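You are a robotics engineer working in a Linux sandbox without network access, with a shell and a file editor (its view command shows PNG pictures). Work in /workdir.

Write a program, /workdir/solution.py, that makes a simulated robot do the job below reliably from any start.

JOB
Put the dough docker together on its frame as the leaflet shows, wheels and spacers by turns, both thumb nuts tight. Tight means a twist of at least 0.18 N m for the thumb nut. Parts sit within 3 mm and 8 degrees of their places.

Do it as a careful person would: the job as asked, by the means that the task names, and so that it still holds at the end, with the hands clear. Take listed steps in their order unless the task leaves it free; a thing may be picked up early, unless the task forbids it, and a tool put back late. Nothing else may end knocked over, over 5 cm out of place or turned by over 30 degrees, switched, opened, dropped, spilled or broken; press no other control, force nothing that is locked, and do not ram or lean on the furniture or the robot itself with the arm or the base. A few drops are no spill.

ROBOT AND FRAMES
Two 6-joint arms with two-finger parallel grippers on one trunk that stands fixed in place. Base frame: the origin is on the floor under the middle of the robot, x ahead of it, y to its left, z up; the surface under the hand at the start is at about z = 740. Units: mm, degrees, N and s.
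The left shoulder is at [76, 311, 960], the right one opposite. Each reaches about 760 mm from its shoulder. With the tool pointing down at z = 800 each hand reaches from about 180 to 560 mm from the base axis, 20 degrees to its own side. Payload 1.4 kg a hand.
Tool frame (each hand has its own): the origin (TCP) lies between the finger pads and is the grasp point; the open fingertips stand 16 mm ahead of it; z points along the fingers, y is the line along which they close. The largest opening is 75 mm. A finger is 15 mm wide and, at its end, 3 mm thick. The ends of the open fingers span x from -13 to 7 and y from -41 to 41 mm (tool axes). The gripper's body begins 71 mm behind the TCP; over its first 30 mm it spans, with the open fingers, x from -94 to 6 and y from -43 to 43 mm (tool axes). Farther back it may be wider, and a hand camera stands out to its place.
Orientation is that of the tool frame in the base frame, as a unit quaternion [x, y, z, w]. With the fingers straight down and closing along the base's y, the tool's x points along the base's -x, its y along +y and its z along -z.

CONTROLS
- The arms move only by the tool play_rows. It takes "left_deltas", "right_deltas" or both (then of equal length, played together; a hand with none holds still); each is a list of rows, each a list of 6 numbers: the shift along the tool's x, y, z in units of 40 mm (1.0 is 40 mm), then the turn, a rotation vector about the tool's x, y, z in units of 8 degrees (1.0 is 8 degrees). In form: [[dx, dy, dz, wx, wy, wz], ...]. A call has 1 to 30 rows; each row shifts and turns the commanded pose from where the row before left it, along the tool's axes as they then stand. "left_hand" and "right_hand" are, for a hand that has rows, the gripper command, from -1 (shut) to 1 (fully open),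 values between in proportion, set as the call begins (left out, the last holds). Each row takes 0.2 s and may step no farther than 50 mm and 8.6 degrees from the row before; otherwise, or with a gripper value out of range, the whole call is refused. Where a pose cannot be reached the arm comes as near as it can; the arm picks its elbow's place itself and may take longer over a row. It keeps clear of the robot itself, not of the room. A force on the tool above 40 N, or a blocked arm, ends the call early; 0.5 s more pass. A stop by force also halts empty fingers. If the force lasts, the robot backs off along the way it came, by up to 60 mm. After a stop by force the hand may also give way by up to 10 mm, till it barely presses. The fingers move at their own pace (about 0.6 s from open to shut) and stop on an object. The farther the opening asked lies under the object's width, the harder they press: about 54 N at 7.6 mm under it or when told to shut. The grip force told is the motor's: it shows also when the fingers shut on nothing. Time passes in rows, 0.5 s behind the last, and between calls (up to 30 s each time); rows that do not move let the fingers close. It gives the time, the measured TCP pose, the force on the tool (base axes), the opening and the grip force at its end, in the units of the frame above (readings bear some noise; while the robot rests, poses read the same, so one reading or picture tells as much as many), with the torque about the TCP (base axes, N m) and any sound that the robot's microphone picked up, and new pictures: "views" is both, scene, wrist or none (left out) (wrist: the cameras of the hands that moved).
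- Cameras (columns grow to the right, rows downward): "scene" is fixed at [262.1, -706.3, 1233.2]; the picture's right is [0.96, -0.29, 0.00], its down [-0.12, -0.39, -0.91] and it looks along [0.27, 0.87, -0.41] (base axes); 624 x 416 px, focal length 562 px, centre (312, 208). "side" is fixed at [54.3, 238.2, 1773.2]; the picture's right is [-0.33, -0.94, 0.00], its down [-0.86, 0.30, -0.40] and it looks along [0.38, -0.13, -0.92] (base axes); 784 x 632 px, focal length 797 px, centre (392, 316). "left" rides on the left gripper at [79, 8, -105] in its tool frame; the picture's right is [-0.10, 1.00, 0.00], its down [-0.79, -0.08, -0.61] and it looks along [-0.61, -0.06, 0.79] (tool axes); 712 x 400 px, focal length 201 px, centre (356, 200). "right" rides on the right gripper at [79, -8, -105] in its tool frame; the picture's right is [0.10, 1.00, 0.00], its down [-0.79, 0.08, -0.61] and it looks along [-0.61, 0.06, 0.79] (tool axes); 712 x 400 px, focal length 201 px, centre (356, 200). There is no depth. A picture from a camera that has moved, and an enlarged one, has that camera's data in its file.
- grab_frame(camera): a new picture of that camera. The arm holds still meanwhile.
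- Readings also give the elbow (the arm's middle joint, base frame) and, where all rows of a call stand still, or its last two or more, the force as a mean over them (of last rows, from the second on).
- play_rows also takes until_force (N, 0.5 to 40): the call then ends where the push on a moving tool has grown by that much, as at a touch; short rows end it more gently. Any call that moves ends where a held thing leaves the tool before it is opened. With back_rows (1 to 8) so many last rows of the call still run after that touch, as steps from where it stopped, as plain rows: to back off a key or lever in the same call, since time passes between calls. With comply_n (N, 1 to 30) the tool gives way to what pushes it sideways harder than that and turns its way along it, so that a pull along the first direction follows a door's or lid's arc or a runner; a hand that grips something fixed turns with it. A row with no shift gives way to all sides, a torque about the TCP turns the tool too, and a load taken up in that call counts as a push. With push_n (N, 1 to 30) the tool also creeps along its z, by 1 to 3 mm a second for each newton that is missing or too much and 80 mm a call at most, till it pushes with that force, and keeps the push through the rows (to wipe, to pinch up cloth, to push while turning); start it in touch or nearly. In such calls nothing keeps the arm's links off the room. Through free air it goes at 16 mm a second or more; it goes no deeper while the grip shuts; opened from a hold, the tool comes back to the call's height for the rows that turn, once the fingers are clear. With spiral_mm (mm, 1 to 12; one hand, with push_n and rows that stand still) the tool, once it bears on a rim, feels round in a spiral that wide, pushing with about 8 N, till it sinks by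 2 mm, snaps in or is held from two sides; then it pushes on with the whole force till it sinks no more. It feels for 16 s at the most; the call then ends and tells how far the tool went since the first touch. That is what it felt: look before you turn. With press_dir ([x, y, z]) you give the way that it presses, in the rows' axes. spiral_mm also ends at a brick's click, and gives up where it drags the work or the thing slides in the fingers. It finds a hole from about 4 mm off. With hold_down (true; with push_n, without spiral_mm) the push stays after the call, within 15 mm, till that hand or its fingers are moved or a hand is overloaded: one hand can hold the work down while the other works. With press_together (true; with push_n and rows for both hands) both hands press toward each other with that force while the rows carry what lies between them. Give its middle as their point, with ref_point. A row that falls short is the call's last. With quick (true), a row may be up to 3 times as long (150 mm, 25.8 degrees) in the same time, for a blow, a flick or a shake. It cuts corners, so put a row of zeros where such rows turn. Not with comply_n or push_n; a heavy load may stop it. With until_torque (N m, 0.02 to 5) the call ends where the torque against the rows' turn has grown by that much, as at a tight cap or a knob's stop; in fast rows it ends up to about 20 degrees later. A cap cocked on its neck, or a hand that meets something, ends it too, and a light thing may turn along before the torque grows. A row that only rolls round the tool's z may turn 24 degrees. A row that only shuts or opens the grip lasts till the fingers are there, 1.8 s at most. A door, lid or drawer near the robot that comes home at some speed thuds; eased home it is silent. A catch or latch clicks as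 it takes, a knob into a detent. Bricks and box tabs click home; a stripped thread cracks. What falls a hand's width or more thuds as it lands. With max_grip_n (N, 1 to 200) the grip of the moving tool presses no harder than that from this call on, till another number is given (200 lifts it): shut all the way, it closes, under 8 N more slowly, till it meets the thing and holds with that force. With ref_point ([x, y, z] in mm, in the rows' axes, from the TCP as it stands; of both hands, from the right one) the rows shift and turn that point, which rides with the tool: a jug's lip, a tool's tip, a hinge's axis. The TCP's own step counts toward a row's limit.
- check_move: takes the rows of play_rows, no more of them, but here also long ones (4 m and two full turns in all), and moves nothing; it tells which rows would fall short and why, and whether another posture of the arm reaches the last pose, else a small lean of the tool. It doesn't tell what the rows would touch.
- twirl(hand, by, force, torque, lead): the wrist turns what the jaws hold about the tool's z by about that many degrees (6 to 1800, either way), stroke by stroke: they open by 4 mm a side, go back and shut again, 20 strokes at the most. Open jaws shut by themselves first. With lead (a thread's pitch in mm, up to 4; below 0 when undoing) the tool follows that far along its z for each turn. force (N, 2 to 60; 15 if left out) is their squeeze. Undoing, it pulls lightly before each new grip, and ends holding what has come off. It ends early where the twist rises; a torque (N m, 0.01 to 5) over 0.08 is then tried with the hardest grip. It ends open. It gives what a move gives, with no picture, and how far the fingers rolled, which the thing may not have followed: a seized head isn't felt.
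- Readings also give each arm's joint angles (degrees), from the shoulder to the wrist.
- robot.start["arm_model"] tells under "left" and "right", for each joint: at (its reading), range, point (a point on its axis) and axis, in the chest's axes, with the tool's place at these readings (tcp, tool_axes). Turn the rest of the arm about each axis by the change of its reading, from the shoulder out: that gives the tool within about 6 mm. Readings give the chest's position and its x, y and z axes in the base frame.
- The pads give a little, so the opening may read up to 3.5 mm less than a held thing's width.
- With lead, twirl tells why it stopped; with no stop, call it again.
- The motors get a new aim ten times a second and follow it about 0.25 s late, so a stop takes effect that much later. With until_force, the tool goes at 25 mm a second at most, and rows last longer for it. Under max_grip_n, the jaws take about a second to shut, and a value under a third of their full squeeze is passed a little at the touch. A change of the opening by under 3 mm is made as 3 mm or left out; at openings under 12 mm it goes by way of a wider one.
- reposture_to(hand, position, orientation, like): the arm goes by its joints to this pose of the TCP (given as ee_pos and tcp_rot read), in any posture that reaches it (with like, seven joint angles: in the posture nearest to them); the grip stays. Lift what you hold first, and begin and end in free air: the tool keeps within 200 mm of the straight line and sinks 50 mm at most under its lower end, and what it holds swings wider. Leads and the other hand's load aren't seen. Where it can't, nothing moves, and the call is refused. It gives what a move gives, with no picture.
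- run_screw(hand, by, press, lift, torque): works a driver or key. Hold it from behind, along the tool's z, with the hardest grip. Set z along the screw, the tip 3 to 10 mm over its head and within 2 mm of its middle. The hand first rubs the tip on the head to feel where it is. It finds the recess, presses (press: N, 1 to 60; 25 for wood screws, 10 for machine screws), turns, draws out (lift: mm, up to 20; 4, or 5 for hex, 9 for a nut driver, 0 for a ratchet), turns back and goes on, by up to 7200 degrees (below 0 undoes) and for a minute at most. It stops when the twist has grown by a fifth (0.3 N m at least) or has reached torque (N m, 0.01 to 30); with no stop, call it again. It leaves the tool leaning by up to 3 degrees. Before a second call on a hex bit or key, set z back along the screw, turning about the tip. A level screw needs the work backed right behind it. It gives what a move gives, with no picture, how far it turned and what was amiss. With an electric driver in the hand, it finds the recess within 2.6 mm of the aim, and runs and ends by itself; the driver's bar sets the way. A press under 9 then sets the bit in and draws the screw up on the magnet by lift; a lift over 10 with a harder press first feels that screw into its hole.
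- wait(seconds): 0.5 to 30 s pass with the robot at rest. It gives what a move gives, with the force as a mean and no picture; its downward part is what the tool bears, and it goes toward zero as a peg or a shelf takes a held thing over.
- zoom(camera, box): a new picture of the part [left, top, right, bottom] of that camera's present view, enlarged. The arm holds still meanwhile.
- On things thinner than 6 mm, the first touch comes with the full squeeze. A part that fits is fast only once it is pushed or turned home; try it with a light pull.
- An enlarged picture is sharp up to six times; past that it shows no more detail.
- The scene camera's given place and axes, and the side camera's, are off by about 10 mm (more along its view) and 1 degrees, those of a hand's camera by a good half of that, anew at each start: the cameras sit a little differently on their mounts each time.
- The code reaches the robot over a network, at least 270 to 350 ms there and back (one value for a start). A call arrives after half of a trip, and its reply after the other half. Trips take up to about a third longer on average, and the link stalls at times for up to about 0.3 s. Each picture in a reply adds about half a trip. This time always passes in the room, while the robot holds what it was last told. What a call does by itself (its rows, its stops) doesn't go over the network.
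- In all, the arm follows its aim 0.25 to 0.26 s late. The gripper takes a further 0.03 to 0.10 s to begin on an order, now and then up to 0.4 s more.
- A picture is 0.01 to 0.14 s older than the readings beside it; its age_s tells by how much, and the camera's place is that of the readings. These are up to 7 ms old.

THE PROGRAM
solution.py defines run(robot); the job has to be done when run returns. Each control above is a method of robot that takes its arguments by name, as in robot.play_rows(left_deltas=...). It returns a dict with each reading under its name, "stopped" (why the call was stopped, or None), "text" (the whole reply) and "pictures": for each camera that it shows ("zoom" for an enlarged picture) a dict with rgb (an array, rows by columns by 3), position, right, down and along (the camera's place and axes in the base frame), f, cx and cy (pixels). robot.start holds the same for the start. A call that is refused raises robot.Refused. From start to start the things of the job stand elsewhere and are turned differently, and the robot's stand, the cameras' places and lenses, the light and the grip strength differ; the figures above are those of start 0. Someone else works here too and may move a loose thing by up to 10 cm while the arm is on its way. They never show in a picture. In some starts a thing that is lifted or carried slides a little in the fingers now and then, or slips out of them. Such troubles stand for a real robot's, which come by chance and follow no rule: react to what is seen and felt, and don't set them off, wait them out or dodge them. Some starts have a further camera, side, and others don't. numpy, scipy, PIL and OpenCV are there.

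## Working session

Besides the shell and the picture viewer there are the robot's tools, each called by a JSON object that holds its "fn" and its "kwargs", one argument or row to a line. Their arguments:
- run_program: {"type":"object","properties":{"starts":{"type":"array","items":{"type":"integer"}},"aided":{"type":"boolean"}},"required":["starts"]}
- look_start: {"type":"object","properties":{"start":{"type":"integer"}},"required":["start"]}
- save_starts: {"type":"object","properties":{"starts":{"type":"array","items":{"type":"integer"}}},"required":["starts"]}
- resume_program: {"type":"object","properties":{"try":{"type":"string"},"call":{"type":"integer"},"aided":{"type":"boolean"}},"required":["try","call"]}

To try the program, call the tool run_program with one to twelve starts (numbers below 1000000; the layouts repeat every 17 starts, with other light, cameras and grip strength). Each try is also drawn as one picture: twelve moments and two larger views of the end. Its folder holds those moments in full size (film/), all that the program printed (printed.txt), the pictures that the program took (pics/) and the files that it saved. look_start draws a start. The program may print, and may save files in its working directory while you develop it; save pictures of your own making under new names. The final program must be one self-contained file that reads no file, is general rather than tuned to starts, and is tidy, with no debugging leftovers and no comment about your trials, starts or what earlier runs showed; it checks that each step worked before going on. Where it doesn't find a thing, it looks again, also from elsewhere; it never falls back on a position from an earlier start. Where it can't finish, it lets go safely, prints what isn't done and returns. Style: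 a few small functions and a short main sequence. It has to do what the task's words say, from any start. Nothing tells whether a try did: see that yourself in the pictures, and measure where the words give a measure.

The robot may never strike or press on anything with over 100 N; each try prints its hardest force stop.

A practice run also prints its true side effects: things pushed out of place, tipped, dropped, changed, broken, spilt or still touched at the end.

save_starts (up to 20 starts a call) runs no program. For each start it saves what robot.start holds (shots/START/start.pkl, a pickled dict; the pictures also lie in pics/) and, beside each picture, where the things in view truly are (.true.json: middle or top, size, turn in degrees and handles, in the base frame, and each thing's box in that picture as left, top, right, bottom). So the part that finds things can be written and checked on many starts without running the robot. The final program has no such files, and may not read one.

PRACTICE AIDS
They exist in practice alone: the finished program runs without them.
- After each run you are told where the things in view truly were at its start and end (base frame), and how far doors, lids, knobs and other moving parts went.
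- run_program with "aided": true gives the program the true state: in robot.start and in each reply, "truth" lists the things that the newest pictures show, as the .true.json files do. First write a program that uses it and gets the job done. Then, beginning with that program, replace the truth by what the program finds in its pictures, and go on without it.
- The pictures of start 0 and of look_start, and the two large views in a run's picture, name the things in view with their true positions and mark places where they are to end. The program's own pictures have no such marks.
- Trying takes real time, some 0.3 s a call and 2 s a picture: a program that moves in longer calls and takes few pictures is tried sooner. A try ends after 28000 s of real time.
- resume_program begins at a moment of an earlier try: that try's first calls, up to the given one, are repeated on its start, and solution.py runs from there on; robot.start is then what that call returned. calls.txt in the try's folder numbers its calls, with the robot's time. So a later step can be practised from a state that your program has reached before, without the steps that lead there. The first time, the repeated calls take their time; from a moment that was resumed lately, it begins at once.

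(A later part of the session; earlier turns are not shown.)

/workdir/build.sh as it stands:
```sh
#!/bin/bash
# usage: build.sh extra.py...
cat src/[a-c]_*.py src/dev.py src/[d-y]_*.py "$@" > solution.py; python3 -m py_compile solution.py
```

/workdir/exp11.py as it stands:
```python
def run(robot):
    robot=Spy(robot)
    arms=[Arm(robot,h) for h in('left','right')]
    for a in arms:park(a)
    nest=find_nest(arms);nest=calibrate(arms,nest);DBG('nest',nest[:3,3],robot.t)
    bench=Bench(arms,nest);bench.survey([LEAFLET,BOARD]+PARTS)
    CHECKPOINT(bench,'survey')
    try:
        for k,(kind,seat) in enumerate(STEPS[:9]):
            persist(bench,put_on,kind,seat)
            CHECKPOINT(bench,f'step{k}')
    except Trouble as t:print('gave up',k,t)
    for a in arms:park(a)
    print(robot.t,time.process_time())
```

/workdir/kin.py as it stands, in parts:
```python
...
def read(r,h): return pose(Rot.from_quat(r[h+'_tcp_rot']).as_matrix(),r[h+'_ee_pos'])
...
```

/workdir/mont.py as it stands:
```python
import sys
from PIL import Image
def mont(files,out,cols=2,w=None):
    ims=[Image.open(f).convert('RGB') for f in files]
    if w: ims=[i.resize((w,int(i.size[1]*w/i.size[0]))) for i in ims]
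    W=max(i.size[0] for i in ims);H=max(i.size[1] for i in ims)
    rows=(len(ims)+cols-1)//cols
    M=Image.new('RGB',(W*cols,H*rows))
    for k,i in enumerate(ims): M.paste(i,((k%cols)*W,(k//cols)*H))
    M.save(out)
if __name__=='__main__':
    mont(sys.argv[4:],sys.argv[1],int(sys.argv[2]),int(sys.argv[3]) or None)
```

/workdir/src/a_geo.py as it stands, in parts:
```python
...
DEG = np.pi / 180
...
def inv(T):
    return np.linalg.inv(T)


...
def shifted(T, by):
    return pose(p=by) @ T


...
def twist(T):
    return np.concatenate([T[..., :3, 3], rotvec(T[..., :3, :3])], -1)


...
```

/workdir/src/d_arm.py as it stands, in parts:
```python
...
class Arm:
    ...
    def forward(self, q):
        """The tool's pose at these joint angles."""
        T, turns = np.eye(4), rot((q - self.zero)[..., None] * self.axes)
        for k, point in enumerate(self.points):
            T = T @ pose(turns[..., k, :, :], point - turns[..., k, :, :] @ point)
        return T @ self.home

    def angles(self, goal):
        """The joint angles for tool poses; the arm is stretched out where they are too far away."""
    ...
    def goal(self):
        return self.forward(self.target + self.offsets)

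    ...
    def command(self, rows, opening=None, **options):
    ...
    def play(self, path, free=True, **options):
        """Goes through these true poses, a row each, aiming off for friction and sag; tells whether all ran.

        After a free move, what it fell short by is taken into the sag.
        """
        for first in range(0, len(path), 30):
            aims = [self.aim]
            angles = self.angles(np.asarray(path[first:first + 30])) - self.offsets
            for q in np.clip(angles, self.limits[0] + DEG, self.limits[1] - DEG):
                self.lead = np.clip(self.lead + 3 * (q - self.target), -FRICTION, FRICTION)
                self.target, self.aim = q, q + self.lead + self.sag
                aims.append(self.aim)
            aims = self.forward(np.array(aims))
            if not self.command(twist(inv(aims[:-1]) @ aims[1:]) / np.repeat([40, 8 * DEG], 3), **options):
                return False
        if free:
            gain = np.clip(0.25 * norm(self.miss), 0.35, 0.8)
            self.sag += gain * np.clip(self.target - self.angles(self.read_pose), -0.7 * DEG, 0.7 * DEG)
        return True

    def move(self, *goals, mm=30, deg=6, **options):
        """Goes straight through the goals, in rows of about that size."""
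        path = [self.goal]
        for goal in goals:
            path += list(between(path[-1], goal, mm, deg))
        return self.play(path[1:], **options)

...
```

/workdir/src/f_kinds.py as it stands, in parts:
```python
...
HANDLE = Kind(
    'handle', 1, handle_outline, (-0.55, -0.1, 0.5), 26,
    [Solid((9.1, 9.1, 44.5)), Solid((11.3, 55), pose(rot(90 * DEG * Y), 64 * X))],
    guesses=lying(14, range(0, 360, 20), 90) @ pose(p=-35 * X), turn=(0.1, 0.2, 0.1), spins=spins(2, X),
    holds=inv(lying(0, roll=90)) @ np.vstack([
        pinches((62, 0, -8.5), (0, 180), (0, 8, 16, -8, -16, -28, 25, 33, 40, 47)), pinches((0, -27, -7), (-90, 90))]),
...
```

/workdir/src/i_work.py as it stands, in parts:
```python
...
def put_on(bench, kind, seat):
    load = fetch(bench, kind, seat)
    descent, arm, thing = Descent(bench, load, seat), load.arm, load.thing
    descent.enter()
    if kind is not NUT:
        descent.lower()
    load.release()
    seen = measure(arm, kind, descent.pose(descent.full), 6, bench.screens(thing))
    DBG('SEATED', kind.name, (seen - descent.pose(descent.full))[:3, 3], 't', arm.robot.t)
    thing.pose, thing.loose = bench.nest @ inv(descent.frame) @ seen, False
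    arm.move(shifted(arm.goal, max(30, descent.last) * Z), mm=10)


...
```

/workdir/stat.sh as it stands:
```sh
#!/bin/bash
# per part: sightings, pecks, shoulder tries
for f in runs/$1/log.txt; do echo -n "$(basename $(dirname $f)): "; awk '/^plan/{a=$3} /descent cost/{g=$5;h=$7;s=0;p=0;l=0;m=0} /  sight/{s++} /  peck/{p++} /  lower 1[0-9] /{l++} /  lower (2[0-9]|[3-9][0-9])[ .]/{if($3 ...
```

{"fn": "resume_program", "kwargs": {
  "try": "runs/013_start11",
  "call": 282,
  "aided": true
}}

```text
start 11: the program ran to its end; ended at 1013 s after 500 calls; force stops 0; side effects: none; picture: runs/018_start11/film.png
truly, at the start (base frame, mm): spiked wheel middle [515.0, -138.0, 746.0], turned -106.0 degrees; spacer ring middle [438.0, -23.0, 746.0], turned -55.0 degrees; spiked wheel middle [629.0, -149.0, 746.0], turned -62.0 degrees; spacer ring middle [462.0, 40.0, 746.0], turned -131.0 degrees; spiked wheel middle [374.0, -254.0, 746.0], turned 86.0 degrees; spacer ring middle [704.0, 179.0, 746.0], turned 107.0 degrees; spiked wheel middle [566.0, -246.0, 746.0], turned 171.0 degrees; docker handle middle [570.0, 364.0, 760.0], turned -100.0 degrees; side plate middle [503.0, 302.0, 761.0], turned -89.0 degrees; thumb nut middle [388.0, -8.0, 747.0], turned -22.0 degrees; thumb nut middle [507.0, 177.0, 757.0], turned 61.0 degrees; mozzarella slice middle [510.0, -348.0, 754.0], turned -30.0 degrees; dough docker frame middle [557.0, -10.0, 810.0], turned -90.0 degrees; mozzarella slice middle [507.0, -412.0, 754.0], turned 30.0 degrees; black olive middle [576.0, -348.0, 757.0], turned 7.0 degrees; parts board middle [554.0, 253.0, 762.0], turned -89.0 degrees
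truly, at the end (base frame, mm): spiked wheel middle [557.0, -13.0, 841.0], turned -94.0 degrees; spacer ring middle [557.0, -21.0, 781.0], turned -23.0 degrees; spiked wheel middle [557.0, -20.0, 793.0], turned -81.0 degrees; spacer ring middle [557.0, -18.0, 805.0], turned -99.0 degrees; spiked wheel middle [557.0, -17.0, 817.0], turned 158.0 degrees; spacer ring middle [557.0, -15.0, 829.0], turned 80.0 degrees; spiked wheel middle [557.0, -24.0, 770.0], turned -176.0 degrees; docker handle middle [692.0, 123.0, 751.0], turned 104.0 degrees; side plate middle [514.0, 311.0, 761.0], turned -87.0 degrees; thumb nut middle [388.0, -8.0, 747.0], turned -22.0 degrees; thumb nut middle [507.0, 177.0, 757.0], turned 61.0 degrees; parts board middle [554.0, 253.0, 762.0], turned -89.0 degrees; mozzarella slice middle [510.0, -348.0, 754.0], turned -30.0 degrees; mozzarella slice middle [507.0, -412.0, 754.0], turned 30.0 degrees; black olive middle [576.0, -348.0, 757.0], turned 7.0 degrees; dough docker frame middle [558.0, -44.0, 815.0], turned -89.0 degrees
gave up 8 the side plate is not where it should be
21.862138163
```

```bash
cd /workdir; grep -v "neighbour\|identify" runs/018_start11/log.txt | cut -c1-180 | head -90
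```

```text
/workdir/runs/013_start11/cp_step6.pkl 1.47
plan ha@562,421 l c2.5 t17 h-106 t 0
  approach [ 0.14 -2.3  -6.7 ] 2.85 cost 1.65
  measure handle 0.98 [-0.05  2.44  4.54] [-1.39 -0.43 -1.96]
  at hold [ 0.31 -0.2  -0.98]
  width 22.00
  measure handle 0.98 [ 0.47 -2.17  1.5 ] [ 0.01 -0.27 -0.02]
  descent cost 0.87 gap 1.00 heading -97.45
  measure handle 0.96 [-0.52 -0.28  0.71] [ 0.53  0.22 -0.13]
  sight 0.86 [-4.86 -0.57 -0.95] [-0.92 -0.15  0.07] error [ 4.84  3.83 16.05] miss [ 0.07  3.13 -1.33] ('true', [4.0, -77.0, 116.0], 'tilts', 179, 0)
  sight 0.81 [-4.9  -0.54 -0.96] [-0.94 -0.15 -0.09] error [ 4.87  3.8  16.06] miss [ 0.07  3.13 -1.33] ('true', [4.0, -77.0, 116.0], 'tilts', 179, 0)
  measure handle 0.95 [ 0.26  0.43 -0.04] [ 0.06  0.04 -0.03]
  sight 0.85 [-5.28 -1.99 -1.84] [-0.91 -0.02 -0.19] error [0.99 3.53 3.  ] miss [ 0.92  2.19 -0.58] ('true', [1.0, -77.0, 104.0], 'tilts', 180, 0)
  measure handle 0.97 [0.62 0.69 0.35] [ 0.12  0.06 -0.11]
  sight 0.83 [-5.63 -2.14 -1.55] [-0.93 -0.05 -0.31] error [1.87 0.04 6.63] miss [1.86 0.19 4.41] ('true', [1.0, -80.0, 108.0], 'tilts', 180, 0)
  measure handle 0.92 [ 0.22  0.56 -0.04] [-0.02 -0.03 -0.12]
  sight 0.83 [-5.13 -2.35 -2.1 ] [-0.88  0.04 -0.37] error [-0.49  0.71  1.45] miss [-0.07  0.44 -1.91] ('true', [-1.0, -80.0, 102.0], 'tilts', 180, 0)
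  peck [-1.06  0.11 -4.39]
  lower 13 0 [ -0.92   0.69 -12.49] [ -0.55   0.81 -17.39] [-1.3, 0.5, 0.0]
  lower 19 0 [ -0.76   0.64 -18.29] [ -1.08   0.27 -23.78] [-1.0, 2.2, 0.9]
  down 37.56 [ -0.87  -0.66 -38.78] [-0.4, 0.8, 2.4]
  down 51.35 [ -1.06  -0.08 -53.15] [-0.3, 2.2, 0.6]
  down 65.14 [ -1.73   0.12 -66.23] [-0.8, 0.4, 0.8]
  down 78.93 [ -2.03   1.4  -80.9 ] [-1.3, 1.6, 1.1]
  down 92.71 [ -1.29   1.17 -93.03] [-1.9, 3.0, 0.7]
  down 106.50 [  -2.28    0.63 -107.02] [-0.7, 1.0, 0.9]
  measure handle 0.96 [-0.89  1.55  0.74] [-0.26 -0.92 -0.1 ]
SEATED handle [-0.89  1.55  0.74] t 505.30
CHECKPOINT step7 call 328 time 508.90
plan si@487,304 l c2.4 t42 h-89 t 508.90
  SOUND heard: thud
  approach [-2.63  1.83 -0.76] 1.14 cost 1.19
  measure side plate 0.94 [-0.13  1.36  0.33] [-0.18  0.21  0.18]
  at hold [ 0.15 -0.64  0.82]
  width 25.00
  measure side plate 0.90 [ 0.69 -0.29  1.48] [ 0.06 -0.35 -0.01]
  descent cost 1.06 gap 1 heading -89.33
  measure side plate 0.89 [ 0.84  0.96 -0.92] [-0.05  0.01  0.04]
  sight 0.66 [4.1  1.18 3.14] [-0.74  0.4  -0.13] error [-5.54 -0.93 14.04] miss [-1.14  0.14  1.27] ('true', [-7.0, 35.0, 69.0], 'tilts', 0, 8)
  sight 0.59 [4.03 0.6  2.86] [-0.64  0.37 -0.14] error [-5.47 -0.32 14.32] miss [-1.14  0.14  1.26] ('true', [-7.0, 35.0, 69.0], 'tilts', 0, 8)
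  measure side plate 0.84 [ 0.47  0.18 -0.16] [0.07 0.33 0.03]
  sight 0.52 [5.93 1.18 2.32] [-0.5   0.43 -0.14] error [1.   0.05 8.53] miss [1.15 0.1  5.6 ] ('true', [-2.0, 34.0, 64.0], 'tilts', 1, 8)
  measure side plate 0.84 [ 0.78  0.54 -0.13] [ 0.01 -0.07  0.16]
  sight 0.50 [6.68 1.85 2.53] [-0.82  0.47 -0.14] error [ 2.73  0.59 10.37] miss [2.83 0.63 7.36] ('true', [-1.0, 35.0, 65.0], 'tilts', 1, 8)
  measure side plate 0.84 [ 0.67  0.03 -0.34] [ 0.05  0.21 -0.07]
  sight 0.53 [4.59 1.58 2.88] [-0.52  0.43 -0.21] error [0.96 0.46 5.02] miss [1.07 0.63 2.04] ('true', [0.0, 35.0, 60.0], 'tilts', 1, 8)
  measure side plate 0.87 [ 0.68  0.85 -0.36] [0.   0.07 0.01]
  sight 0.48 [4.66 1.35 2.5 ] [-0.59  0.43 -0.17] error [-0.04  1.36  2.69] miss [ 0.07  1.2  -0.3 ] ('true', [-1.0, 36.0, 58.0], 'tilts', 1, 8)
  measure side plate 0.86 [ 0.48 -0.78  0.56] [ 0.11  0.15 -0.05]
  sight 0.54 [5.21 1.06 2.16] [-0.74  0.54 -0.29] error [ 2.2  -0.17 11.06] miss [2.29 0.08 8.05] ('true', [1.0, 35.0, 66.0], 'tilts', 1, 8)
  measure side plate 0.86 [-0.21 -1.17  0.54] [ 0.18  0.43 -0.23]
  sight 0.47 [4.21 0.71 2.74] [-0.55  0.46 -0.29] error [0.06 0.24 0.01] miss [ 0.21  0.2  -2.94] ('true', [-1.0, 36.0, 55.0], 'tilts', 0, 8)
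  measure side plate 0.89 [ 0.23  0.6  -1.09] [-0.13 -0.12  0.14]
  sight 0.48 [ 4.37 -0.02  2.79] [-0.61  0.48 -0.3 ] error [-0.13 -0.27  1.95] miss [-0.   -0.31 -0.99] ('true', [-1.0, 36.0, 57.0], 'tilts', 1, 8)
  measure side plate 0.85 [ 0.68  0.55 -0.24] [0.09 0.16 0.04]
  sight 0.46 [4.65 2.4  4.1 ] [-0.71  0.41 -0.25] error [ 0.3  -0.08  0.33] miss [ 0.44 -0.16 -2.61] ('true', [-1.0, 36.0, 55.0], 'tilts', 0, 8)
  measure side plate 0.87 [ 0.89  0.11 -0.95] [0.02 0.1  0.1 ]
  sight 0.52 [4.91 0.09 2.55] [-0.58  0.45 -0.25] error [-0.32  0.43  2.49] miss [-0.16  0.41 -0.41] ('true', [-2.0, 36.0, 58.0], 'tilts', 0, 8)
  measure side plate 0.87 [ 0.48  0.27 -0.58] [ 0.    0.06 -0.03]
  sight 0.43 [4.43 1.58 2.49] [-0.61  0.41 -0.18] error [-1.13  1.28  0.06] miss [-0.99  1.2  -2.9 ] ('true', [-2.0, 35.0, 55.0], 'tilts', 1, 8)
  measure side plate 0.88 [ 1.05  0.31 -0.28] [0.08 0.08 0.01]
  sight 0.51 [5.34 1.87 3.34] [-0.55  0.39 -0.1 ] error [-0.21  0.13  6.72] miss [-0.04  0.17  3.75] ('true', [-2.0, 35.0, 62.0], 'tilts', 1, 8)
  measure side plate 0.89 [ 0.89  0.33 -0.27] [0.02 0.1  0.07]
  sight 0.48 [4.55 2.03 3.37] [-0.64  0.43 -0.21] error [-0.15 -0.16 -0.2 ] miss [-0.   -0.2  -3.15] ('true', [-1.0, 36.0, 55.0], 'tilts', 1, 8)
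  measure side plate 0.88 [1.34 1.58 0.24] [0.02 0.18 0.15]
  sight 0.49 [4.56 1.49 2.76] [-0.63  0.42 -0.23] error [-0.19  0.74 -0.09] miss [-0.04  0.62 -3.06] ('true', [-1.0, 36.0, 55.0], 'tilts', 1, 8)
  measure side plate 0.36 [ 4.45  0.37 -1.07] [-0.37 -1.38  0.94]
TROUBLE the side plate is not where it should be
plan si@488,309 l c2.3 t41 h-90 t 599.00
  approach [ 0.23 -1.41 -1.93] 1.66 cost 1.20
  measure side plate 0.94 [ 0.04  3.91 -0.42] [-0.29  0.31  0.43]
  at hold [-0.04 -0.88  0.99]
  width 25.00
  measure side plate 0.91 [0.31 0.87 0.38] [ 0.24 -0.38  0.17]
  descent cost 1.02 gap 1 heading -89.69
  measure side plate 0.90 [ 0.63  0.45 -0.63] [-0.07 -0.04 -0.09]
  sight 0.72 [3.3  1.58 3.26] [-0.87  0.3  -0.17] error [-4.42  0.37 12.72] miss [-0.81  2.05  0.1 ] ('true', [-6.0, 37.0, 68.0], 'tilts', 1, 8)
  sight 0.67 [3.11 0.51 2.71] [-0.78  0.25 -0.05] error [-4.22  1.47 13.29] miss [-0.81  2.05  0.09] ('true', [-6.0, 37.0, 68.0], 'tilts', 1, 8)
  measure side plate 0.87 [1.74 0.64 1.89] [0.16 0.5  0.05]
  sight 0.48 [3.87 2.58 1.8 ] [-0.74  0.4  -0.1 ] error [0.11 1.39 2.09] miss [ 0.16  1.18 -0.89] ('true', [-1.0, 35.0, 58.0], 'tilts', 1, 8)
  measure side plate 0.86 [ 0.8   0.18 -0.47] [ 0.03  0.   -0.01]
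  sight 0.48 [5.43 2.24 2.27] [-0.84  0.43 -0.14] error [1.44 1.08 0.32] miss [ 1.59  1.02 -2.62] ('true', [-2.0, 35.0, 55.0], 'tilts', 0, 8)
  measure side plate 0.83 [ 1.12  1.32 -0.53] [0.06 0.13 0.13]
  sight 0.41 [4.47 2.39 2.57] [-0.71  0.37 -0.1 ] error [-0.16  1.45  0.57] miss [ 0.02  1.35 -2.4 ] ('true', [-2.0, 35.0, 55.0], 'tilts', 1, 8)
  measure side plate 0.85 [-0.45  0.52 -2.91] [-0.06 -0.27  0.03]
  sight 0.43 [4.63 2.33 2.26] [-0.76  0.41 -0.15] error [1.03 1.74 2.  ] miss [ 1.15  1.79 -0.99] ('true', [-1.0, 36.0, 57.0], 'tilts', 1, 8)
  measure side plate 0.86 [ 0.72  0.39 -0.16] [ 0.05  0.1  -0.06]
  sight 0.34 [ 4.27 -2.61  3.91] [-0.76  0.21 -0.02] error [-0.08  1.85  0.85] miss [ 0.09  1.69 -2.14] ('true', [-2.0, 36.0, 56.0], 'tilts', 1, 8)
  measure side plate 0.88 [2.   1.54 0.06] [0.15 0.24 0.12]
  sight 0.46 [3.72 3.85 3.89] [-0.79  0.36 -0.12] error [0.4  1.16 1.45] miss [ 0.52  1.12 -1.52] ('true', [-1.0, 36.0, 56.0], 'tilts', 1, 8)
```

```bash
cd /workdir; python3 - <<'E'
p='src/i_work.py';s=open(p).read()
s=s.replace("    arm.move(shifted(arm.goal, max(30, descent.last) * Z), mm=10)\n","    arm.move(shifted(arm.goal, -40 * arm.goal[:3, 2] if kind is HANDLE else 30 * Z), mm=10)\n")
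open(p,'w').write(s)
p='src/d_arm.py';s=open(p).read()
s=s.replace('''            aims = self.forward(np.array(aims))
            if not self.command(twist(inv(aims[:-1]) @ aims[1:]) / np.repeat([40, 8 * DEG], 3), **options):
                return False
''','''            JOINTLOG(self, aims, free)
            aims = self.forward(np.array(aims))
            if not self.command(twist(inv(aims[:-1]) @ aims[1:]) / np.repeat([40, 8 * DEG], 3), **options):
                return False
            JOINTLOG(self)
''')
open(p,'w').write(s)
p='src/dev.py';s=open(p).read()
s+='''def JOINTLOG(arm,aims=None,free=None):
    import sys
    if aims is not None:
        f=sys._getframe(2);names=[]
        while f and len(names)<4:names.append(f.f_code.co_name);f=f.f_back
        JOINTLOG.row=dict(side=arm.side,aims=np.array(aims),free=free,target=arm.target.copy(),sag=arm.sag.copy(),lead=arm.lead.copy(),before=arm.angles(arm.read_pose),who=names)
    else:
        with open('joints.pkl','ab') as f:pickle.dump(dict(JOINTLOG.row,read=arm.angles(arm.read_pose),miss=arm.miss,ft=arm.reply[arm.side+'_ft_force'],tq=arm.reply[arm.side+'_wrist_torque'],n=getattr(arm.robot,'n',0)),f)


'''
open(p,'w').write(s)
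E
./build.sh exp11.py
```

```text
(no output)
```

{"fn": "run_program", "kwargs": {
  "starts": [5,6,8,14],
  "aided": true
}}

```text
start 5: the program ran to its end; ended at 615 s after 461 calls; force stops 0; side effects: none; picture: runs/019_start5/film.png
truly, at the start (base frame, mm): spiked wheel middle [361.0, -49.0, 746.0], turned 100.0 degrees; spacer ring middle [506.0, -227.0, 746.0], turned -54.0 degrees; spiked wheel middle [573.0, -205.0, 746.0], turned 100.0 degrees; spacer ring middle [357.0, 136.0, 746.0], turned -63.0 degrees; spiked wheel middle [321.0, -226.0, 746.0], turned 145.0 degrees; spacer ring middle [657.0, -149.0, 746.0], turned 22.0 degrees; spiked wheel middle [658.0, -295.0, 746.0], turned 96.0 degrees; docker handle middle [464.0, 178.0, 761.0], turned 140.0 degrees; side plate middle [508.0, 317.0, 761.0], turned -99.0 degrees; thumb nut middle [599.0, 27.0, 747.0], turned -73.0 degrees; thumb nut middle [541.0, 86.0, 747.0], turned -148.0 degrees; dough docker frame middle [507.0, -60.0, 810.0], turned -90.0 degrees; mozzarella slice middle [460.0, -398.0, 754.0], turned -30.0 degrees; black olive middle [526.0, -398.0, 757.0], turned 7.0 degrees; mozzarella slice middle [457.0, -462.0, 754.0], turned 30.0 degrees; mushroom cap middle [523.0, -462.0, 756.0], turned 67.0 degrees
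truly, at the end (base frame, mm): spiked wheel middle [508.0, -34.0, 768.0], turned 69.0 degrees; spacer ring middle [507.0, -35.0, 804.0], turned -82.0 degrees; spiked wheel middle [507.0, -35.0, 792.0], turned 82.0 degrees; spacer ring middle [508.0, -34.0, 780.0], turned -140.0 degrees; spiked wheel middle [508.0, -35.0, 839.0], turned 88.0 degrees; spacer ring middle [508.0, -35.0, 827.0], turned 35.0 degrees; spiked wheel middle [508.0, -34.0, 815.0], turned 120.0 degrees; docker handle middle [507.0, -141.0, 803.0], turned -90.0 degrees; side plate middle [507.0, -60.0, 850.0], turned 90.0 degrees; thumb nut middle [599.0, 27.0, 747.0], turned -73.0 degrees; thumb nut middle [541.0, 86.0, 747.0], turned -148.0 degrees; mozzarella slice middle [460.0, -398.0, 754.0], turned -30.0 degrees; mozzarella slice middle [457.0, -462.0, 754.0], turned 30.0 degrees; black olive middle [526.0, -398.0, 757.0], turned 7.0 degrees; mushroom cap middle [523.0, -462.0, 756.0], turned 67.0 degrees; parts board middle [550.0, 260.0, 762.0], turned -99.0 degrees
614.5 39.730925092

start 6: the program ran to its end; ended at 700 s after 481 calls; force stops 0; side effects: none; picture: runs/019_start6/film.png
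truly, at the start (base frame, mm): spiked wheel middle [404.0, -139.0, 746.0], turned 17.0 degrees; spacer ring middle [569.0, -7.0, 746.0], turned -107.0 degrees; spiked wheel middle [636.0, -130.0, 746.0], turned -119.0 degrees; spacer ring middle [679.0, -55.0, 746.0], turned 174.0 degrees; spiked wheel middle [323.0, -268.0, 746.0], turned -116.0 degrees; spacer ring middle [416.0, -68.0, 746.0], turned -25.0 degrees; spiked wheel middle [522.0, -273.0, 746.0], turned 124.0 degrees; docker handle middle [510.0, 246.0, 761.0], turned 64.0 degrees; side plate middle [464.0, 263.0, 761.0], turned -90.0 degrees; thumb nut middle [432.0, 68.0, 747.0], turned 65.0 degrees; thumb nut middle [492.0, 168.0, 757.0], turned -96.0 degrees; dough docker frame middle [507.0, -60.0, 810.0], turned -90.0 degrees; mozzarella slice middle [460.0, -398.0, 754.0], turned -30.0 degrees; black olive middle [526.0, -398.0, 757.0], turned 7.0 degrees; mozzarella slice middle [457.0, -462.0, 754.0], turned 30.0 degrees; parts board middle [513.0, 213.0, 762.0], turned -90.0 degrees
truly, at the end (base frame, mm): spiked wheel middle [508.0, -34.0, 768.0], turned 26.0 degrees; spacer ring middle [508.0, -34.0, 804.0], turned -16.0 degrees; spiked wheel middle [508.0, -34.0, 816.0], turned -87.0 degrees; spacer ring middle [508.0, -34.0, 828.0], turned -145.0 degrees; spiked wheel middle [508.0, -34.0, 840.0], turned 51.0 degrees; spacer ring middle [508.0, -34.0, 780.0], turned 26.0 degrees; spiked wheel middle [508.0, -34.0, 792.0], turned 170.0 degrees; docker handle middle [506.0, -141.0, 803.0], turned -91.0 degrees; side plate middle [657.0, -51.0, 742.0], turned -69.0 degrees; thumb nut middle [432.0, 68.0, 747.0], turned 65.0 degrees; thumb nut middle [491.0, 163.0, 757.0], turned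 -96.0 degrees; mozzarella slice middle [460.0, -398.0, 754.0], turned -30.0 degrees; mozzarella slice middle [457.0, -462.0, 754.0], turned 30.0 degrees; black olive middle [526.0, -398.0, 757.0], turned 7.0 degrees; mushroom cap middle [523.0, -462.0, 756.0], turned 67.0 degrees; parts board middle [512.0, 208.0, 762.0], turned -90.0 degrees
699.8 45.988739287

start 8: the program ran to its end; ended at 729 s after 556 calls; force stops 0; side effects: none; picture: runs/019_start8/film.png
truly, at the start (base frame, mm): spiked wheel middle [360.0, -81.0, 746.0], turned 14.0 degrees; spacer ring middle [641.0, 250.0, 746.0], turned -155.0 degrees; spiked wheel middle [613.0, -19.0, 746.0], turned 45.0 degrees; spacer ring middle [446.0, -88.0, 746.0], turned -117.0 degrees; spiked wheel middle [423.0, -210.0, 746.0], turned -129.0 degrees; spacer ring middle [417.0, 63.0, 746.0], turned 108.0 degrees; spiked wheel middle [548.0, -274.0, 746.0], turned -44.0 degrees; docker handle middle [362.0, 160.0, 761.0], turned 179.0 degrees; side plate middle [366.0, 285.0, 761.0], turned -91.0 degrees; thumb nut middle [381.0, 202.0, 757.0], turned 158.0 degrees; thumb nut middle [414.0, 254.0, 757.0], turned 104.0 degrees; parts board middle [415.0, 234.0, 762.0], turned -91.0 degrees; dough docker frame middle [507.0, -60.0, 810.0], turned -90.0 degrees; mozzarella slice middle [460.0, -398.0, 754.0], turned -30.0 degrees; black olive middle [526.0, -398.0, 757.0], turned 7.0 degrees; mozzarella slice middle [457.0, -462.0, 754.0], turned 30.0 degrees
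truly, at the end (base frame, mm): spiked wheel middle [507.0, -35.0, 768.0], turned -7.0 degrees; spacer ring middle [508.0, -34.0, 827.0], turned -175.0 degrees; spiked wheel middle [508.0, -34.0, 839.0], turned 75.0 degrees; spacer ring middle [508.0, -34.0, 804.0], turned -170.0 degrees; spiked wheel middle [508.0, -34.0, 815.0], turned 156.0 degrees; spacer ring middle [508.0, -34.0, 780.0], turned 45.0 degrees; spiked wheel middle [507.0, -34.0, 792.0], turned -72.0 degrees; docker handle middle [505.0, -141.0, 803.0], turned -92.0 degrees; side plate middle [508.0, -61.0, 850.0], turned -90.0 degrees; thumb nut middle [381.0, 202.0, 757.0], turned 158.0 degrees; thumb nut middle [414.0, 254.0, 757.0], turned 104.0 degrees; mozzarella slice middle [460.0, -398.0, 754.0], turned -30.0 degrees; parts board middle [415.0, 234.0, 762.0], turned -91.0 degrees; mozzarella slice middle [457.0, -462.0, 754.0], turned 30.0 degrees; black olive middle [526.0, -398.0, 757.0], turned 7.0 degrees; mushroom cap middle [523.0, -462.0, 756.0], turned 67.0 degrees
728.8 39.758553031

start 14: the program ran to its end; ended at 692 s after 457 calls; force stops 0; side effects: none; picture: runs/019_start14/film.png
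truly, at the start (base frame, mm): spiked wheel middle [472.0, -190.0, 746.0], turned 58.0 degrees; spacer ring middle [424.0, 12.0, 746.0], turned 45.0 degrees; spiked wheel middle [621.0, -124.0, 746.0], turned 121.0 degrees; spacer ring middle [342.0, 114.0, 746.0], turned -157.0 degrees; spiked wheel middle [418.0, -282.0, 746.0], turned -90.0 degrees; spacer ring middle [593.0, -210.0, 746.0], turned -81.0 degrees; spiked wheel middle [589.0, -289.0, 746.0], turned 159.0 degrees; docker handle middle [447.0, -1.0, 751.0], turned -95.0 degrees; side plate middle [524.0, 290.0, 761.0], turned -93.0 degrees; thumb nut middle [323.0, 274.0, 747.0], turned 120.0 degrees; thumb nut middle [572.0, 253.0, 757.0], turned 55.0 degrees; mozzarella slice middle [457.0, -462.0, 754.0], turned 30.0 degrees; mozzarella slice middle [460.0, -398.0, 754.0], turned -30.0 degrees; dough docker frame middle [507.0, -60.0, 810.0], turned -90.0 degrees; mushroom cap middle [523.0, -462.0, 756.0], turned 67.0 degrees; parts board middle [571.0, 237.0, 762.0], turned -93.0 degrees
truly, at the end (base frame, mm): spiked wheel middle [508.0, -35.0, 792.0], turned 77.0 degrees; spacer ring middle [507.0, -34.0, 827.0], turned 76.0 degrees; spiked wheel middle [507.0, -35.0, 815.0], turned 107.0 degrees; spacer ring middle [507.0, -34.0, 780.0], turned 119.0 degrees; spiked wheel middle [508.0, -34.0, 839.0], turned -19.0 degrees; spacer ring middle [508.0, -34.0, 804.0], turned -79.0 degrees; spiked wheel middle [508.0, -34.0, 768.0], turned 138.0 degrees; docker handle middle [506.0, -141.0, 803.0], turned -90.0 degrees; side plate middle [507.0, -60.0, 850.0], turned 90.0 degrees; thumb nut middle [323.0, 274.0, 747.0], turned 120.0 degrees; thumb nut middle [572.0, 253.0, 757.0], turned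 55.0 degrees; mozzarella slice middle [460.0, -398.0, 754.0], turned -30.0 degrees; mozzarella slice middle [457.0, -462.0, 754.0], turned 30.0 degrees; black olive middle [526.0, -398.0, 757.0], turned 7.0 degrees; mushroom cap middle [523.0, -462.0, 756.0], turned 67.0 degrees; prep board middle [557.0, -430.0, 744.0], turned -90.0 degrees
691.3 65.858938083
```

```bash
cd /workdir; ./stat.sh '019_*'
```

```text
019_start14: whr g17 h-8 s5 p1 l3 m0 | spr g1 h-4 s4 p1 l4 m0 | whr g1 h1 s4 p1 l1 m0 | spr g1 h19 s3 p1 l1 m0 | whr g1 h5 s8 p2 l4 m0 | spr g1 h31 s4 p1 l2 m0 | whr g1 h19 s3 p1 l1 m0 | [T right arm was stopped:] [T right arm was stopped:] [T right arm was stopped:] [T right arm was stopped:] hal g1 h-104 s3 p1 l2 m0 | sil g1 h-88 s5 p1 l1 m0 | 
019_start5: whl g9 h-48 s5 p1 l4 m0 | spr g1 h0 s4 p1 l2 m0 | whr g1 h-1 s4 p1 l4 m0 | spr g1 h17 s4 p1 l4 m0 | whr g1 h13 s7 p1 l3 m0 | spr g1 h29 s5 p1 l3 m0 | whr g1 h14 s4 p1 l1 m0 | hal g1 h-115 s6 p1 l2 m0 | sil g1 h-89 s9 p2 l2 m0 | 
019_start6: whl g9 h-45 s3 p1 l1 m0 | spl g1 h-34 s4 p1 l1 m0 | whr g1 h0 s3 p1 l1 m0 | spl g1 h-35 s5 p1 l1 m0 | whr g1 h8 s8 p3 l4 m0 | spr g1 h32 s5 p1 l2 m0 | whr g1 h17 s7 p2 l4 m0 | hal g1 h-104 s3 p1 l2 m0 | [T fingers missed the side] [T fingers missed the side] [T fingers missed the side] [T fingers missed the side] sil g1 h-88 s6 p1 l4 m0 | 
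019_start8: whl g9 h-47 s5 p1 l1 m0 | spr g1 h0 s7 p1 l3 m0 | whr g1 h-1 s7 p1 l1 m0 | spr g1 h17 s10 p5 l4 m0 | whr g1 h7 s10 p2 l1 m0 | spl g1 h-37 s5 p2 l4 m0 | whl g1 h-35 s4 p1 l1 m0 | [T handle is not in] hal g1 h-115 s4 p1 l2 m0 | sil g1 h-91 s18 p5 l1 m0 | 
```

```bash
cd /workdir; f(){ sed -n "/CHECKPOINT $2/,/CHECKPOINT $3/p" runs/019_start$1/log.txt | grep -v "neighbour\|identify" | cut -c1-${4:-150}; }; f 14 step6 step7 | head -34; echo; f 6 step7 step8 | head -64; echo; f 8 step6 step7 | head -12
```

```text
CHECKPOINT step6 call 311 time 423.80
plan ha@445,64 r c5.4 t34 h-49 ->340,38 y-90 T89 t 423.80
  approach [0.69 0.21 1.54] 0.39 cost 0.55
  measure handle 0.77 [-0.34 -0.25  0.22] [ 0.14  0.   -0.04]
  at hold [ 0.26 -0.13 -0.21]
  width 17.70
  measure handle 0.91 [-0.62 -0.35 -0.7 ] [-0.02 -0.15  0.2 ]
TROUBLE the right arm was stopped: out of reach
plan ha@444,64 r c5.2 t34 h-49 ->340,38 y-90 T89 t 456.10
  approach [-1.12  2.58 -4.29] 0.76 cost 0.55
  measure handle 0.81 [-1.1  -0.37 -0.76] [-1.    0.28  0.22]
  at hold [-0.42 -0.32 -0.3 ]
  width 17.70
  measure handle 0.99 [ 1.96 -1.27 -0.75] [ 1.15 -0.82  0.22]
TROUBLE the right arm was stopped: out of reach
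plan ha@444,66 r c5.2 t35 h-49 ->340,38 y-90 T89 t 484.90
  approach [-1.99  1.87 -2.88] 1.15 cost 0.55
  measure handle 0.84 [-0.67 -1.02 -0.49] [-0.72  0.14  0.03]
  at hold [ 0.03 -1.01 -0.57]
  width 17.70
  measure handle 0.95 [ 1.83 -0.96 -0.28] [ 1.02 -0.51  0.44]
TROUBLE the right arm was stopped: out of reach
plan ha@444,66 r c5.2 t34 h-49 ->340,38 y-90 T89 t 513.30
  approach [-2.55  1.98 -2.95] 6.05 cost 0.77
  measure handle 0.75 [-1.48  0.23  0.23] [-0.03  0.09 -0.06]
  at hold [ 0.67 -0.32 -0.56]
  width 17.70
  measure handle 0.93 [ 1.44 -0.25  0.92] [ 0.51 -0.19 -0.27]
TROUBLE the right arm was stopped: out of reach
plan ha@439,69 r c5.3 t34 h-49 ->340,38 y-90 T89 t 543.50
  approach [ 2.72  0.66 -3.95] 1.38 cost 0.78
  measure handle 0.81 [-0.29  0.01  0.22] [ 0.24 -0.18 -0.  ]
  at hold [-0.32 -0.23 -0.95]
  width 17.70

CHECKPOINT step7 call 381 time 543.80
plan si@494,235 l c3.2 t43 h74 t 543.80
  approach [-14.34  11.94   5.71] 64.26 cost 0.51
plan si@480,247 l c1.6 t37 h8 t 552.60
  approach [-1.49 -1.62  0.21] 1.30 cost 0.67
  measure side plate 0.56 [-0.03  0.4   0.06] [ 0.7  -0.25 -0.04]
  at hold [ 0.62 -0.46  0.26]
  width 0.00
TROUBLE the fingers missed the side plate
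plan si@477,247 l c4.6 t37 h8 t 573.30
  approach [ 1.06 -3.15  1.42] 1.61 cost 0.63
  measure side plate 0.60 [-0.8  -2.13  0.14] [-0.01  0.37 -0.39]
  at hold [-0.45 -0.36  0.08]
  width 0.00
TROUBLE the fingers missed the side plate
plan si@479,242 l c6.7 t16 h8 ->300,87 y0 T0 t 587.20
  approach [-0.13  1.03 -0.23] 2.26 cost 0.47
  measure side plate 0.55 [-0.41 -0.7  -0.35] [-0.43  0.03 -0.42]
  at hold [-0.87  0.49 -0.03]
  width 7.60
TROUBLE the fingers missed the side plate
plan si@478,242 l c7.8 t36 h8 t 606.80
  approach [-1.62 -1.68  2.6 ] 0.98 cost 0.69
  measure side plate 0.52 [ 0.34 -0.35 -0.24] [ 0.27  0.73 -0.04]
  at hold [-1.06 -0.13 -0.23]
  width 7.60
TROUBLE the fingers missed the side plate
plan si@478,241 l c9.7 t13 h8 ->300,87 y0 T0 t 623.80
  approach [-16.14  23.26 -13.13] 88.85 cost 1.51
plan si@462,264 l c3.1 t37 h-83 t 630.50
  approach [-10.25   0.99   7.77] 1.86 cost 0.70
  measure side plate 0.94 [-0.58  1.63  0.99] [-0.45  0.29  0.12]
  at hold [ 0.43 -0.1   0.6 ]
  width 24.80
  measure side plate 0.95 [ 0.04 -1.09  1.25] [0.62 0.16 0.03]
  descent cost 0.87 gap 1 heading -88.42
  measure side plate 0.95 [-1.33 -2.04 -1.56] [ 0.21 -0.26  0.11]
  sight 0.83 [1.87 2.94 3.52] [-0.6   0.52 -0.1 ] error [-3.89 -2.76  8.94] miss [-1.69  1.84 -2.84] ('true', [-3.0, 0.0, 70.0], 'tilts', 1, 0)
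  sight 0.76 [1.8  1.45 2.77] [-0.51  0.44 -0.08] error [-3.81 -1.26  9.81] miss [-1.69  1.84 -2.74] ('true', [-3.0, 0.0, 70.0], 'tilts', 1, 0)
  measure side plate 0.89 [-0.52  0.55 -0.32] [-0.02 -0.13 -0.08]
  sight 0.67 [2.85 1.94 2.1 ] [-0.59  0.35 -0.01] error [-1.34  0.43  4.85] miss [-0.26  0.54  1.07] ('true', [-1.0, 1.0, 65.0], 'tilts', 0, 0)
  measure side plate 0.92 [-0.9  -0.23 -0.32] [ 0.13  0.04 -0.16]
  sight 0.69 [2.71 5.14 3.64] [-0.55  0.43 -0.08] error [-0.25 -3.81  3.32] miss [-0.38  0.04  2.14] ('true', [1.0, 0.0, 65.0], 'tilts', 0, 0)
  measure side plate 0.91 [-0.6   1.01 -0.06] [-0.08 -0.15 -0.05]
  sight 0.65 [2.81 6.89 4.5 ] [-0.56  0.53 -0.16] error [ 0.22 -0.42  3.58] miss [0.22 0.72 1.23] ('true', [1.0, 5.0, 66.0], 'tilts', 0, 0)
  peck [ 1.21 -1.59 -2.41]
  lower 13 0 [ 1.35 -1.49 -2.9 ] [ 1.84 -2.03 -2.92] [2.6, -1.7, 4.9]
  measure side plate 0.92 [-0.91  0.49 -0.34] [-0.   -0.08 -0.14]
  sight 0.68 [2.18 5.35 3.51] [-0.57  0.53 -0.16] error [0.43 1.14 0.22] miss [-0.06 -0.29  7.12] ('true', [1.0, 6.0, 62.0], 'tilts', 1, 0)
  lower 13 1 [ 0.8  -1.57 -2.85] [ 0.97 -2.33 -2.89] [1.4, 0.2, 5.2]
  lower 13 2 [ 0.99 -2.97 -2.24] [ 3.42 -5.13 -2.82] [2.6, -0.8, 4.6]
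  lower 13 3 [ 2.46 -2.5  -2.42] [ 3.08 -3.8  -2.87] [2.0, -0.6, 5.1]
  measure side plate 0.62 [-4.57  0.87  3.39] [ 0.9   0.17 -0.84]
SEATED side plate [-4.57  0.87  3.39] t 692.00
CHECKPOINT step8 call 479 time 694.00

CHECKPOINT step6 call 387 time 508.90
plan ha@414,152 l c5.6 t20 h-75 ->340,36 y-90 T89 t 508.90
  approach [-1.65 -3.32 -1.38] 2.93 cost 0.74
  measure handle 0.84 [-0.18 -0.46  0.22] [-1.48  0.16  0.08]
  at hold [-0.33 -0.82  0.82]
  width 17.50
  measure handle 0.96 [0.32 0.72 1.85] [ 1.26 -0.09 -0.35]
  measure handle 0.89 [ 0.09 -0.49 -0.25] [ 0.26 -0.26  0.09]
plan ha@340,34 l c1.6 t24 h-41 t 542.00
  approach [ 0.27 -1.13 -0.24] 2.78 cost 0.90
  measure handle 0.89 [-1.64 -0.92  0.19] [-0.16 -0.35  0.07]
  at hold [-0.54  1.18 -0.25]
```

```bash
cd /workdir; ls runs/019_start6/v* | tail -32 | tr '\n' ' '; f(){ sed -n "/CHECKPOINT $2/,/CHECKPOINT $3/p" runs/019_start$1/log.txt | grep -v "neighbour\|identify" | cut -c1-${4:-150}; }; f 8 step6 step7 | sed -n 12,22p;  f 8 step7 step8 | grep "sight\|peck\|lower\|SEAT" | head -34
```

```text
runs/019_start6/v114_m_handl.jpg runs/019_start6/v115_m_handl.jpg runs/019_start6/v116_tips.jpg runs/019_start6/v117_tips.jpg runs/019_start6/v118_m_handl.jpg runs/019_start6/v119_tips.jpg runs/019_start6/v120_m_handl.jpg runs/019_start6/v121_id_side .jpg runs/019_start6/v122_id_side .jpg runs/019_start6/v123_m_side .jpg runs/019_start6/v124_id_side .jpg runs/019_start6/v125_m_side .jpg runs/019_start6/v126_id_side .jpg runs/019_start6/v127_m_side .jpg runs/019_start6/v128_id_side .jpg runs/019_start6/v129_m_side .jpg runs/019_start6/v130_id_side .jpg runs/019_start6/v131_id_side .jpg runs/019_start6/v132_m_side .jpg runs/019_start6/v133_m_side .jpg runs/019_start6/v134_m_side .jpg runs/019_start6/v135_tips.jpg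 runs/019_start6/v136_tips.jpg runs/019_start6/v137_m_side .jpg runs/019_start6/v138_tips.jpg runs/019_start6/v139_m_side .jpg runs/019_start6/v140_tips.jpg runs/019_start6/v141_m_side .jpg runs/019_start6/v142_tips.jpg runs/019_start6/v143_m_side .jpg runs/019_start6/v144_tips.jpg runs/019_start6/v145_m_side .jpg   at hold [-0.54  1.18 -0.25]
  width 21.70
TROUBLE the handle is not in the fingers
plan ha@339,32 l c1.0 t25 h-41 t 561.70
  approach [  3.43  -7.79 -32.66] 0.74 cost 0.89
  measure handle 0.94 [-0.4   0.17  0.24] [-0.02 -0.11  0.08]
  at hold [-0.97  0.1   1.05]
  width 21.70
  measure handle 0.95 [-0.94 -0.33  0.36] [-1.1   0.13  0.04]
  descent cost 1.02 gap 1.00 heading -115.52
  measure handle 0.98 [ 0.32 -0.7   0.86] [0.11 0.13 0.17]
  sight 0.77 [1.   1.63 2.42] [0.81 0.66 0.08] error [-1.76 -3.1  13.21] miss [-0.54 -1.35 -0.28] ('true', [-2.0, -1.0, 73.0], 'tilts', 1, 0)
  sight 0.69 [0.93 1.13 2.11] [0.88 0.58 0.1 ] error [-1.67 -2.58 13.52] miss [-0.53 -1.35 -0.28] ('true', [-2.0, -1.0, 73.0], 'tilts', 1, 0)
  sight 0.66 [2.03 0.65 1.08] [0.85 0.37 0.25] error [-0.56 -0.18  0.89] miss [ 0.74  0.31 -2.84] ('true', [-1.0, 0.0, 60.0], 'tilts', 2, 0)
  peck [-0.02 -0.22 -1.64]
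  sight 0.77 [ 2.06 -0.38  0.26] [0.84 0.25 0.27] error [2.56 0.42 6.43] miss [ 2.58 -0.53  2.65] ('true', [2.0, 0.0, 65.0], 'tilts', 1, 0)
  sight 0.56 [ 0.58 -3.02 -0.41] [0.88 0.26 0.21] error [3.13 2.08 6.88] miss [ 1.27 -1.88  2.8 ] ('true', [3.0, 0.0, 64.0], 'tilts', 1, 0)
  sight 0.65 [ 0.85 -2.55 -0.14] [0.88 0.25 0.19] error [ 0.91 -2.88  3.91] miss [ 1.33 -1.12  1.53] ('true', [1.0, -4.0, 61.0], 'tilts', 1, 0)
  sight 0.71 [ 1.97 -1.25  0.4 ] [0.83 0.15 0.26] error [-0.12 -1.69  3.64] miss [ 0.87 -0.34  1.13] ('true', [0.0, -3.0, 61.0], 'tilts', 1, 0)
  sight 0.68 [ 2.07 -0.9   0.48] [0.83 0.13 0.27] error [ 0.99 -1.1   1.84] miss [ 0.91 -1.   -1.18] ('true', [1.0, -3.0, 60.0], 'tilts', 1, 0)
  sight 0.66 [ 2.31 -0.81 -0.22] [0.84 0.12 0.26] error [ 1.64 -1.58  2.06] miss [ 1.74 -1.43 -1.69] ('true', [1.0, -3.0, 59.0], 'tilts', 1, 0)
  sight 0.71 [ 2.01 -0.98  0.14] [0.89 0.15 0.22] error [ 0.57 -0.97  4.39] miss [ 0.34 -0.82  1.83] ('true', [0.0, -2.0, 62.0], 'tilts', 1, 0)
  peck [ 0.44 -1.91  1.02]
  sight 0.66 [ 1.36 -2.01 -0.29] [0.9  0.16 0.19] error [ 0.43 -0.2   1.36] miss [-0.31 -1.45 -2.21] ('true', [0.0, -1.0, 59.0], 'tilts', 1, 0)
  peck [-0.44  1.28 -1.25]
  sight 0.78 [ 1.41 -1.36  0.57] [0.91 0.24 0.09] error [2.08 0.24 8.71] miss [ 1.84 -0.36  6.23] ('true', [2.0, -2.0, 67.0], 'tilts', 1, 0)
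  sight 0.72 [ 1.06 -1.96  0.13] [0.93 0.17 0.11] error [ 2.14 -2.73  3.66] miss [ 1.96 -1.97  0.55] ('true', [2.0, -4.0, 62.0], 'tilts', 1, 0)
  sight 0.66 [ 0.74 -2.5   0.41] [0.93 0.19 0.07] error [ 1.46 -0.64  1.56] miss [ 0.99 -1.11 -1.21] ('true', [1.0, -2.0, 60.0], 'tilts', 1, 0)
  sight 0.67 [ 0.71 -2.63  0.2 ] [0.93 0.18 0.06] error [ 1.73 -1.11  1.67] miss [ 1.51 -1.3  -1.61] ('true', [1.0, -2.0, 60.0], 'tilts', 1, 0)
  sight 0.70 [ 0.59 -2.46  0.36] [0.93 0.19 0.04] error [ 0.83 -1.65  1.53] miss [ 0.74 -1.39 -1.35] ('true', [1.0, -3.0, 59.0], 'tilts', 1, 0)
  sight 0.67 [ 0.75 -2.79  0.12] [0.93 0.17 0.05] error [0.44 0.06 2.03] miss [ 0.4  -0.52 -1.25] ('true', [0.0, -1.0, 60.0], 'tilts', 2, 0)
  peck [-0.24 -0.52  0.96]
  sight 0.60 [ 1.38 -1.96  0.42] [0.92 0.16 0.07] error [ 0.09 -0.35 -0.83] miss [ 0.65  0.59 -3.5 ] ('true', [0.0, -1.0, 57.0], 'tilts', 2, 0)
  peck [-1.73 -0.55 -4.46]
  lower 13 0 [  0.16   1.54 -13.4 ] [  0.14   1.68 -16.47] [2.6, -0.8, -0.3]
SEATED side plate [ 1.04 -2.51  1.16] t 720.80
```

```bash
cd /workdir; R=runs/019_start6; python3 mont.py a.png 2 712 "$R/v121_id_side .jpg" "$R/v131_id_side .jpg" $R/v135_tips.jpg $R/v140_tips.jpg "$R/v141_m_side .jpg" $R/v142_tips.jpg
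```

```text
(no output)
```

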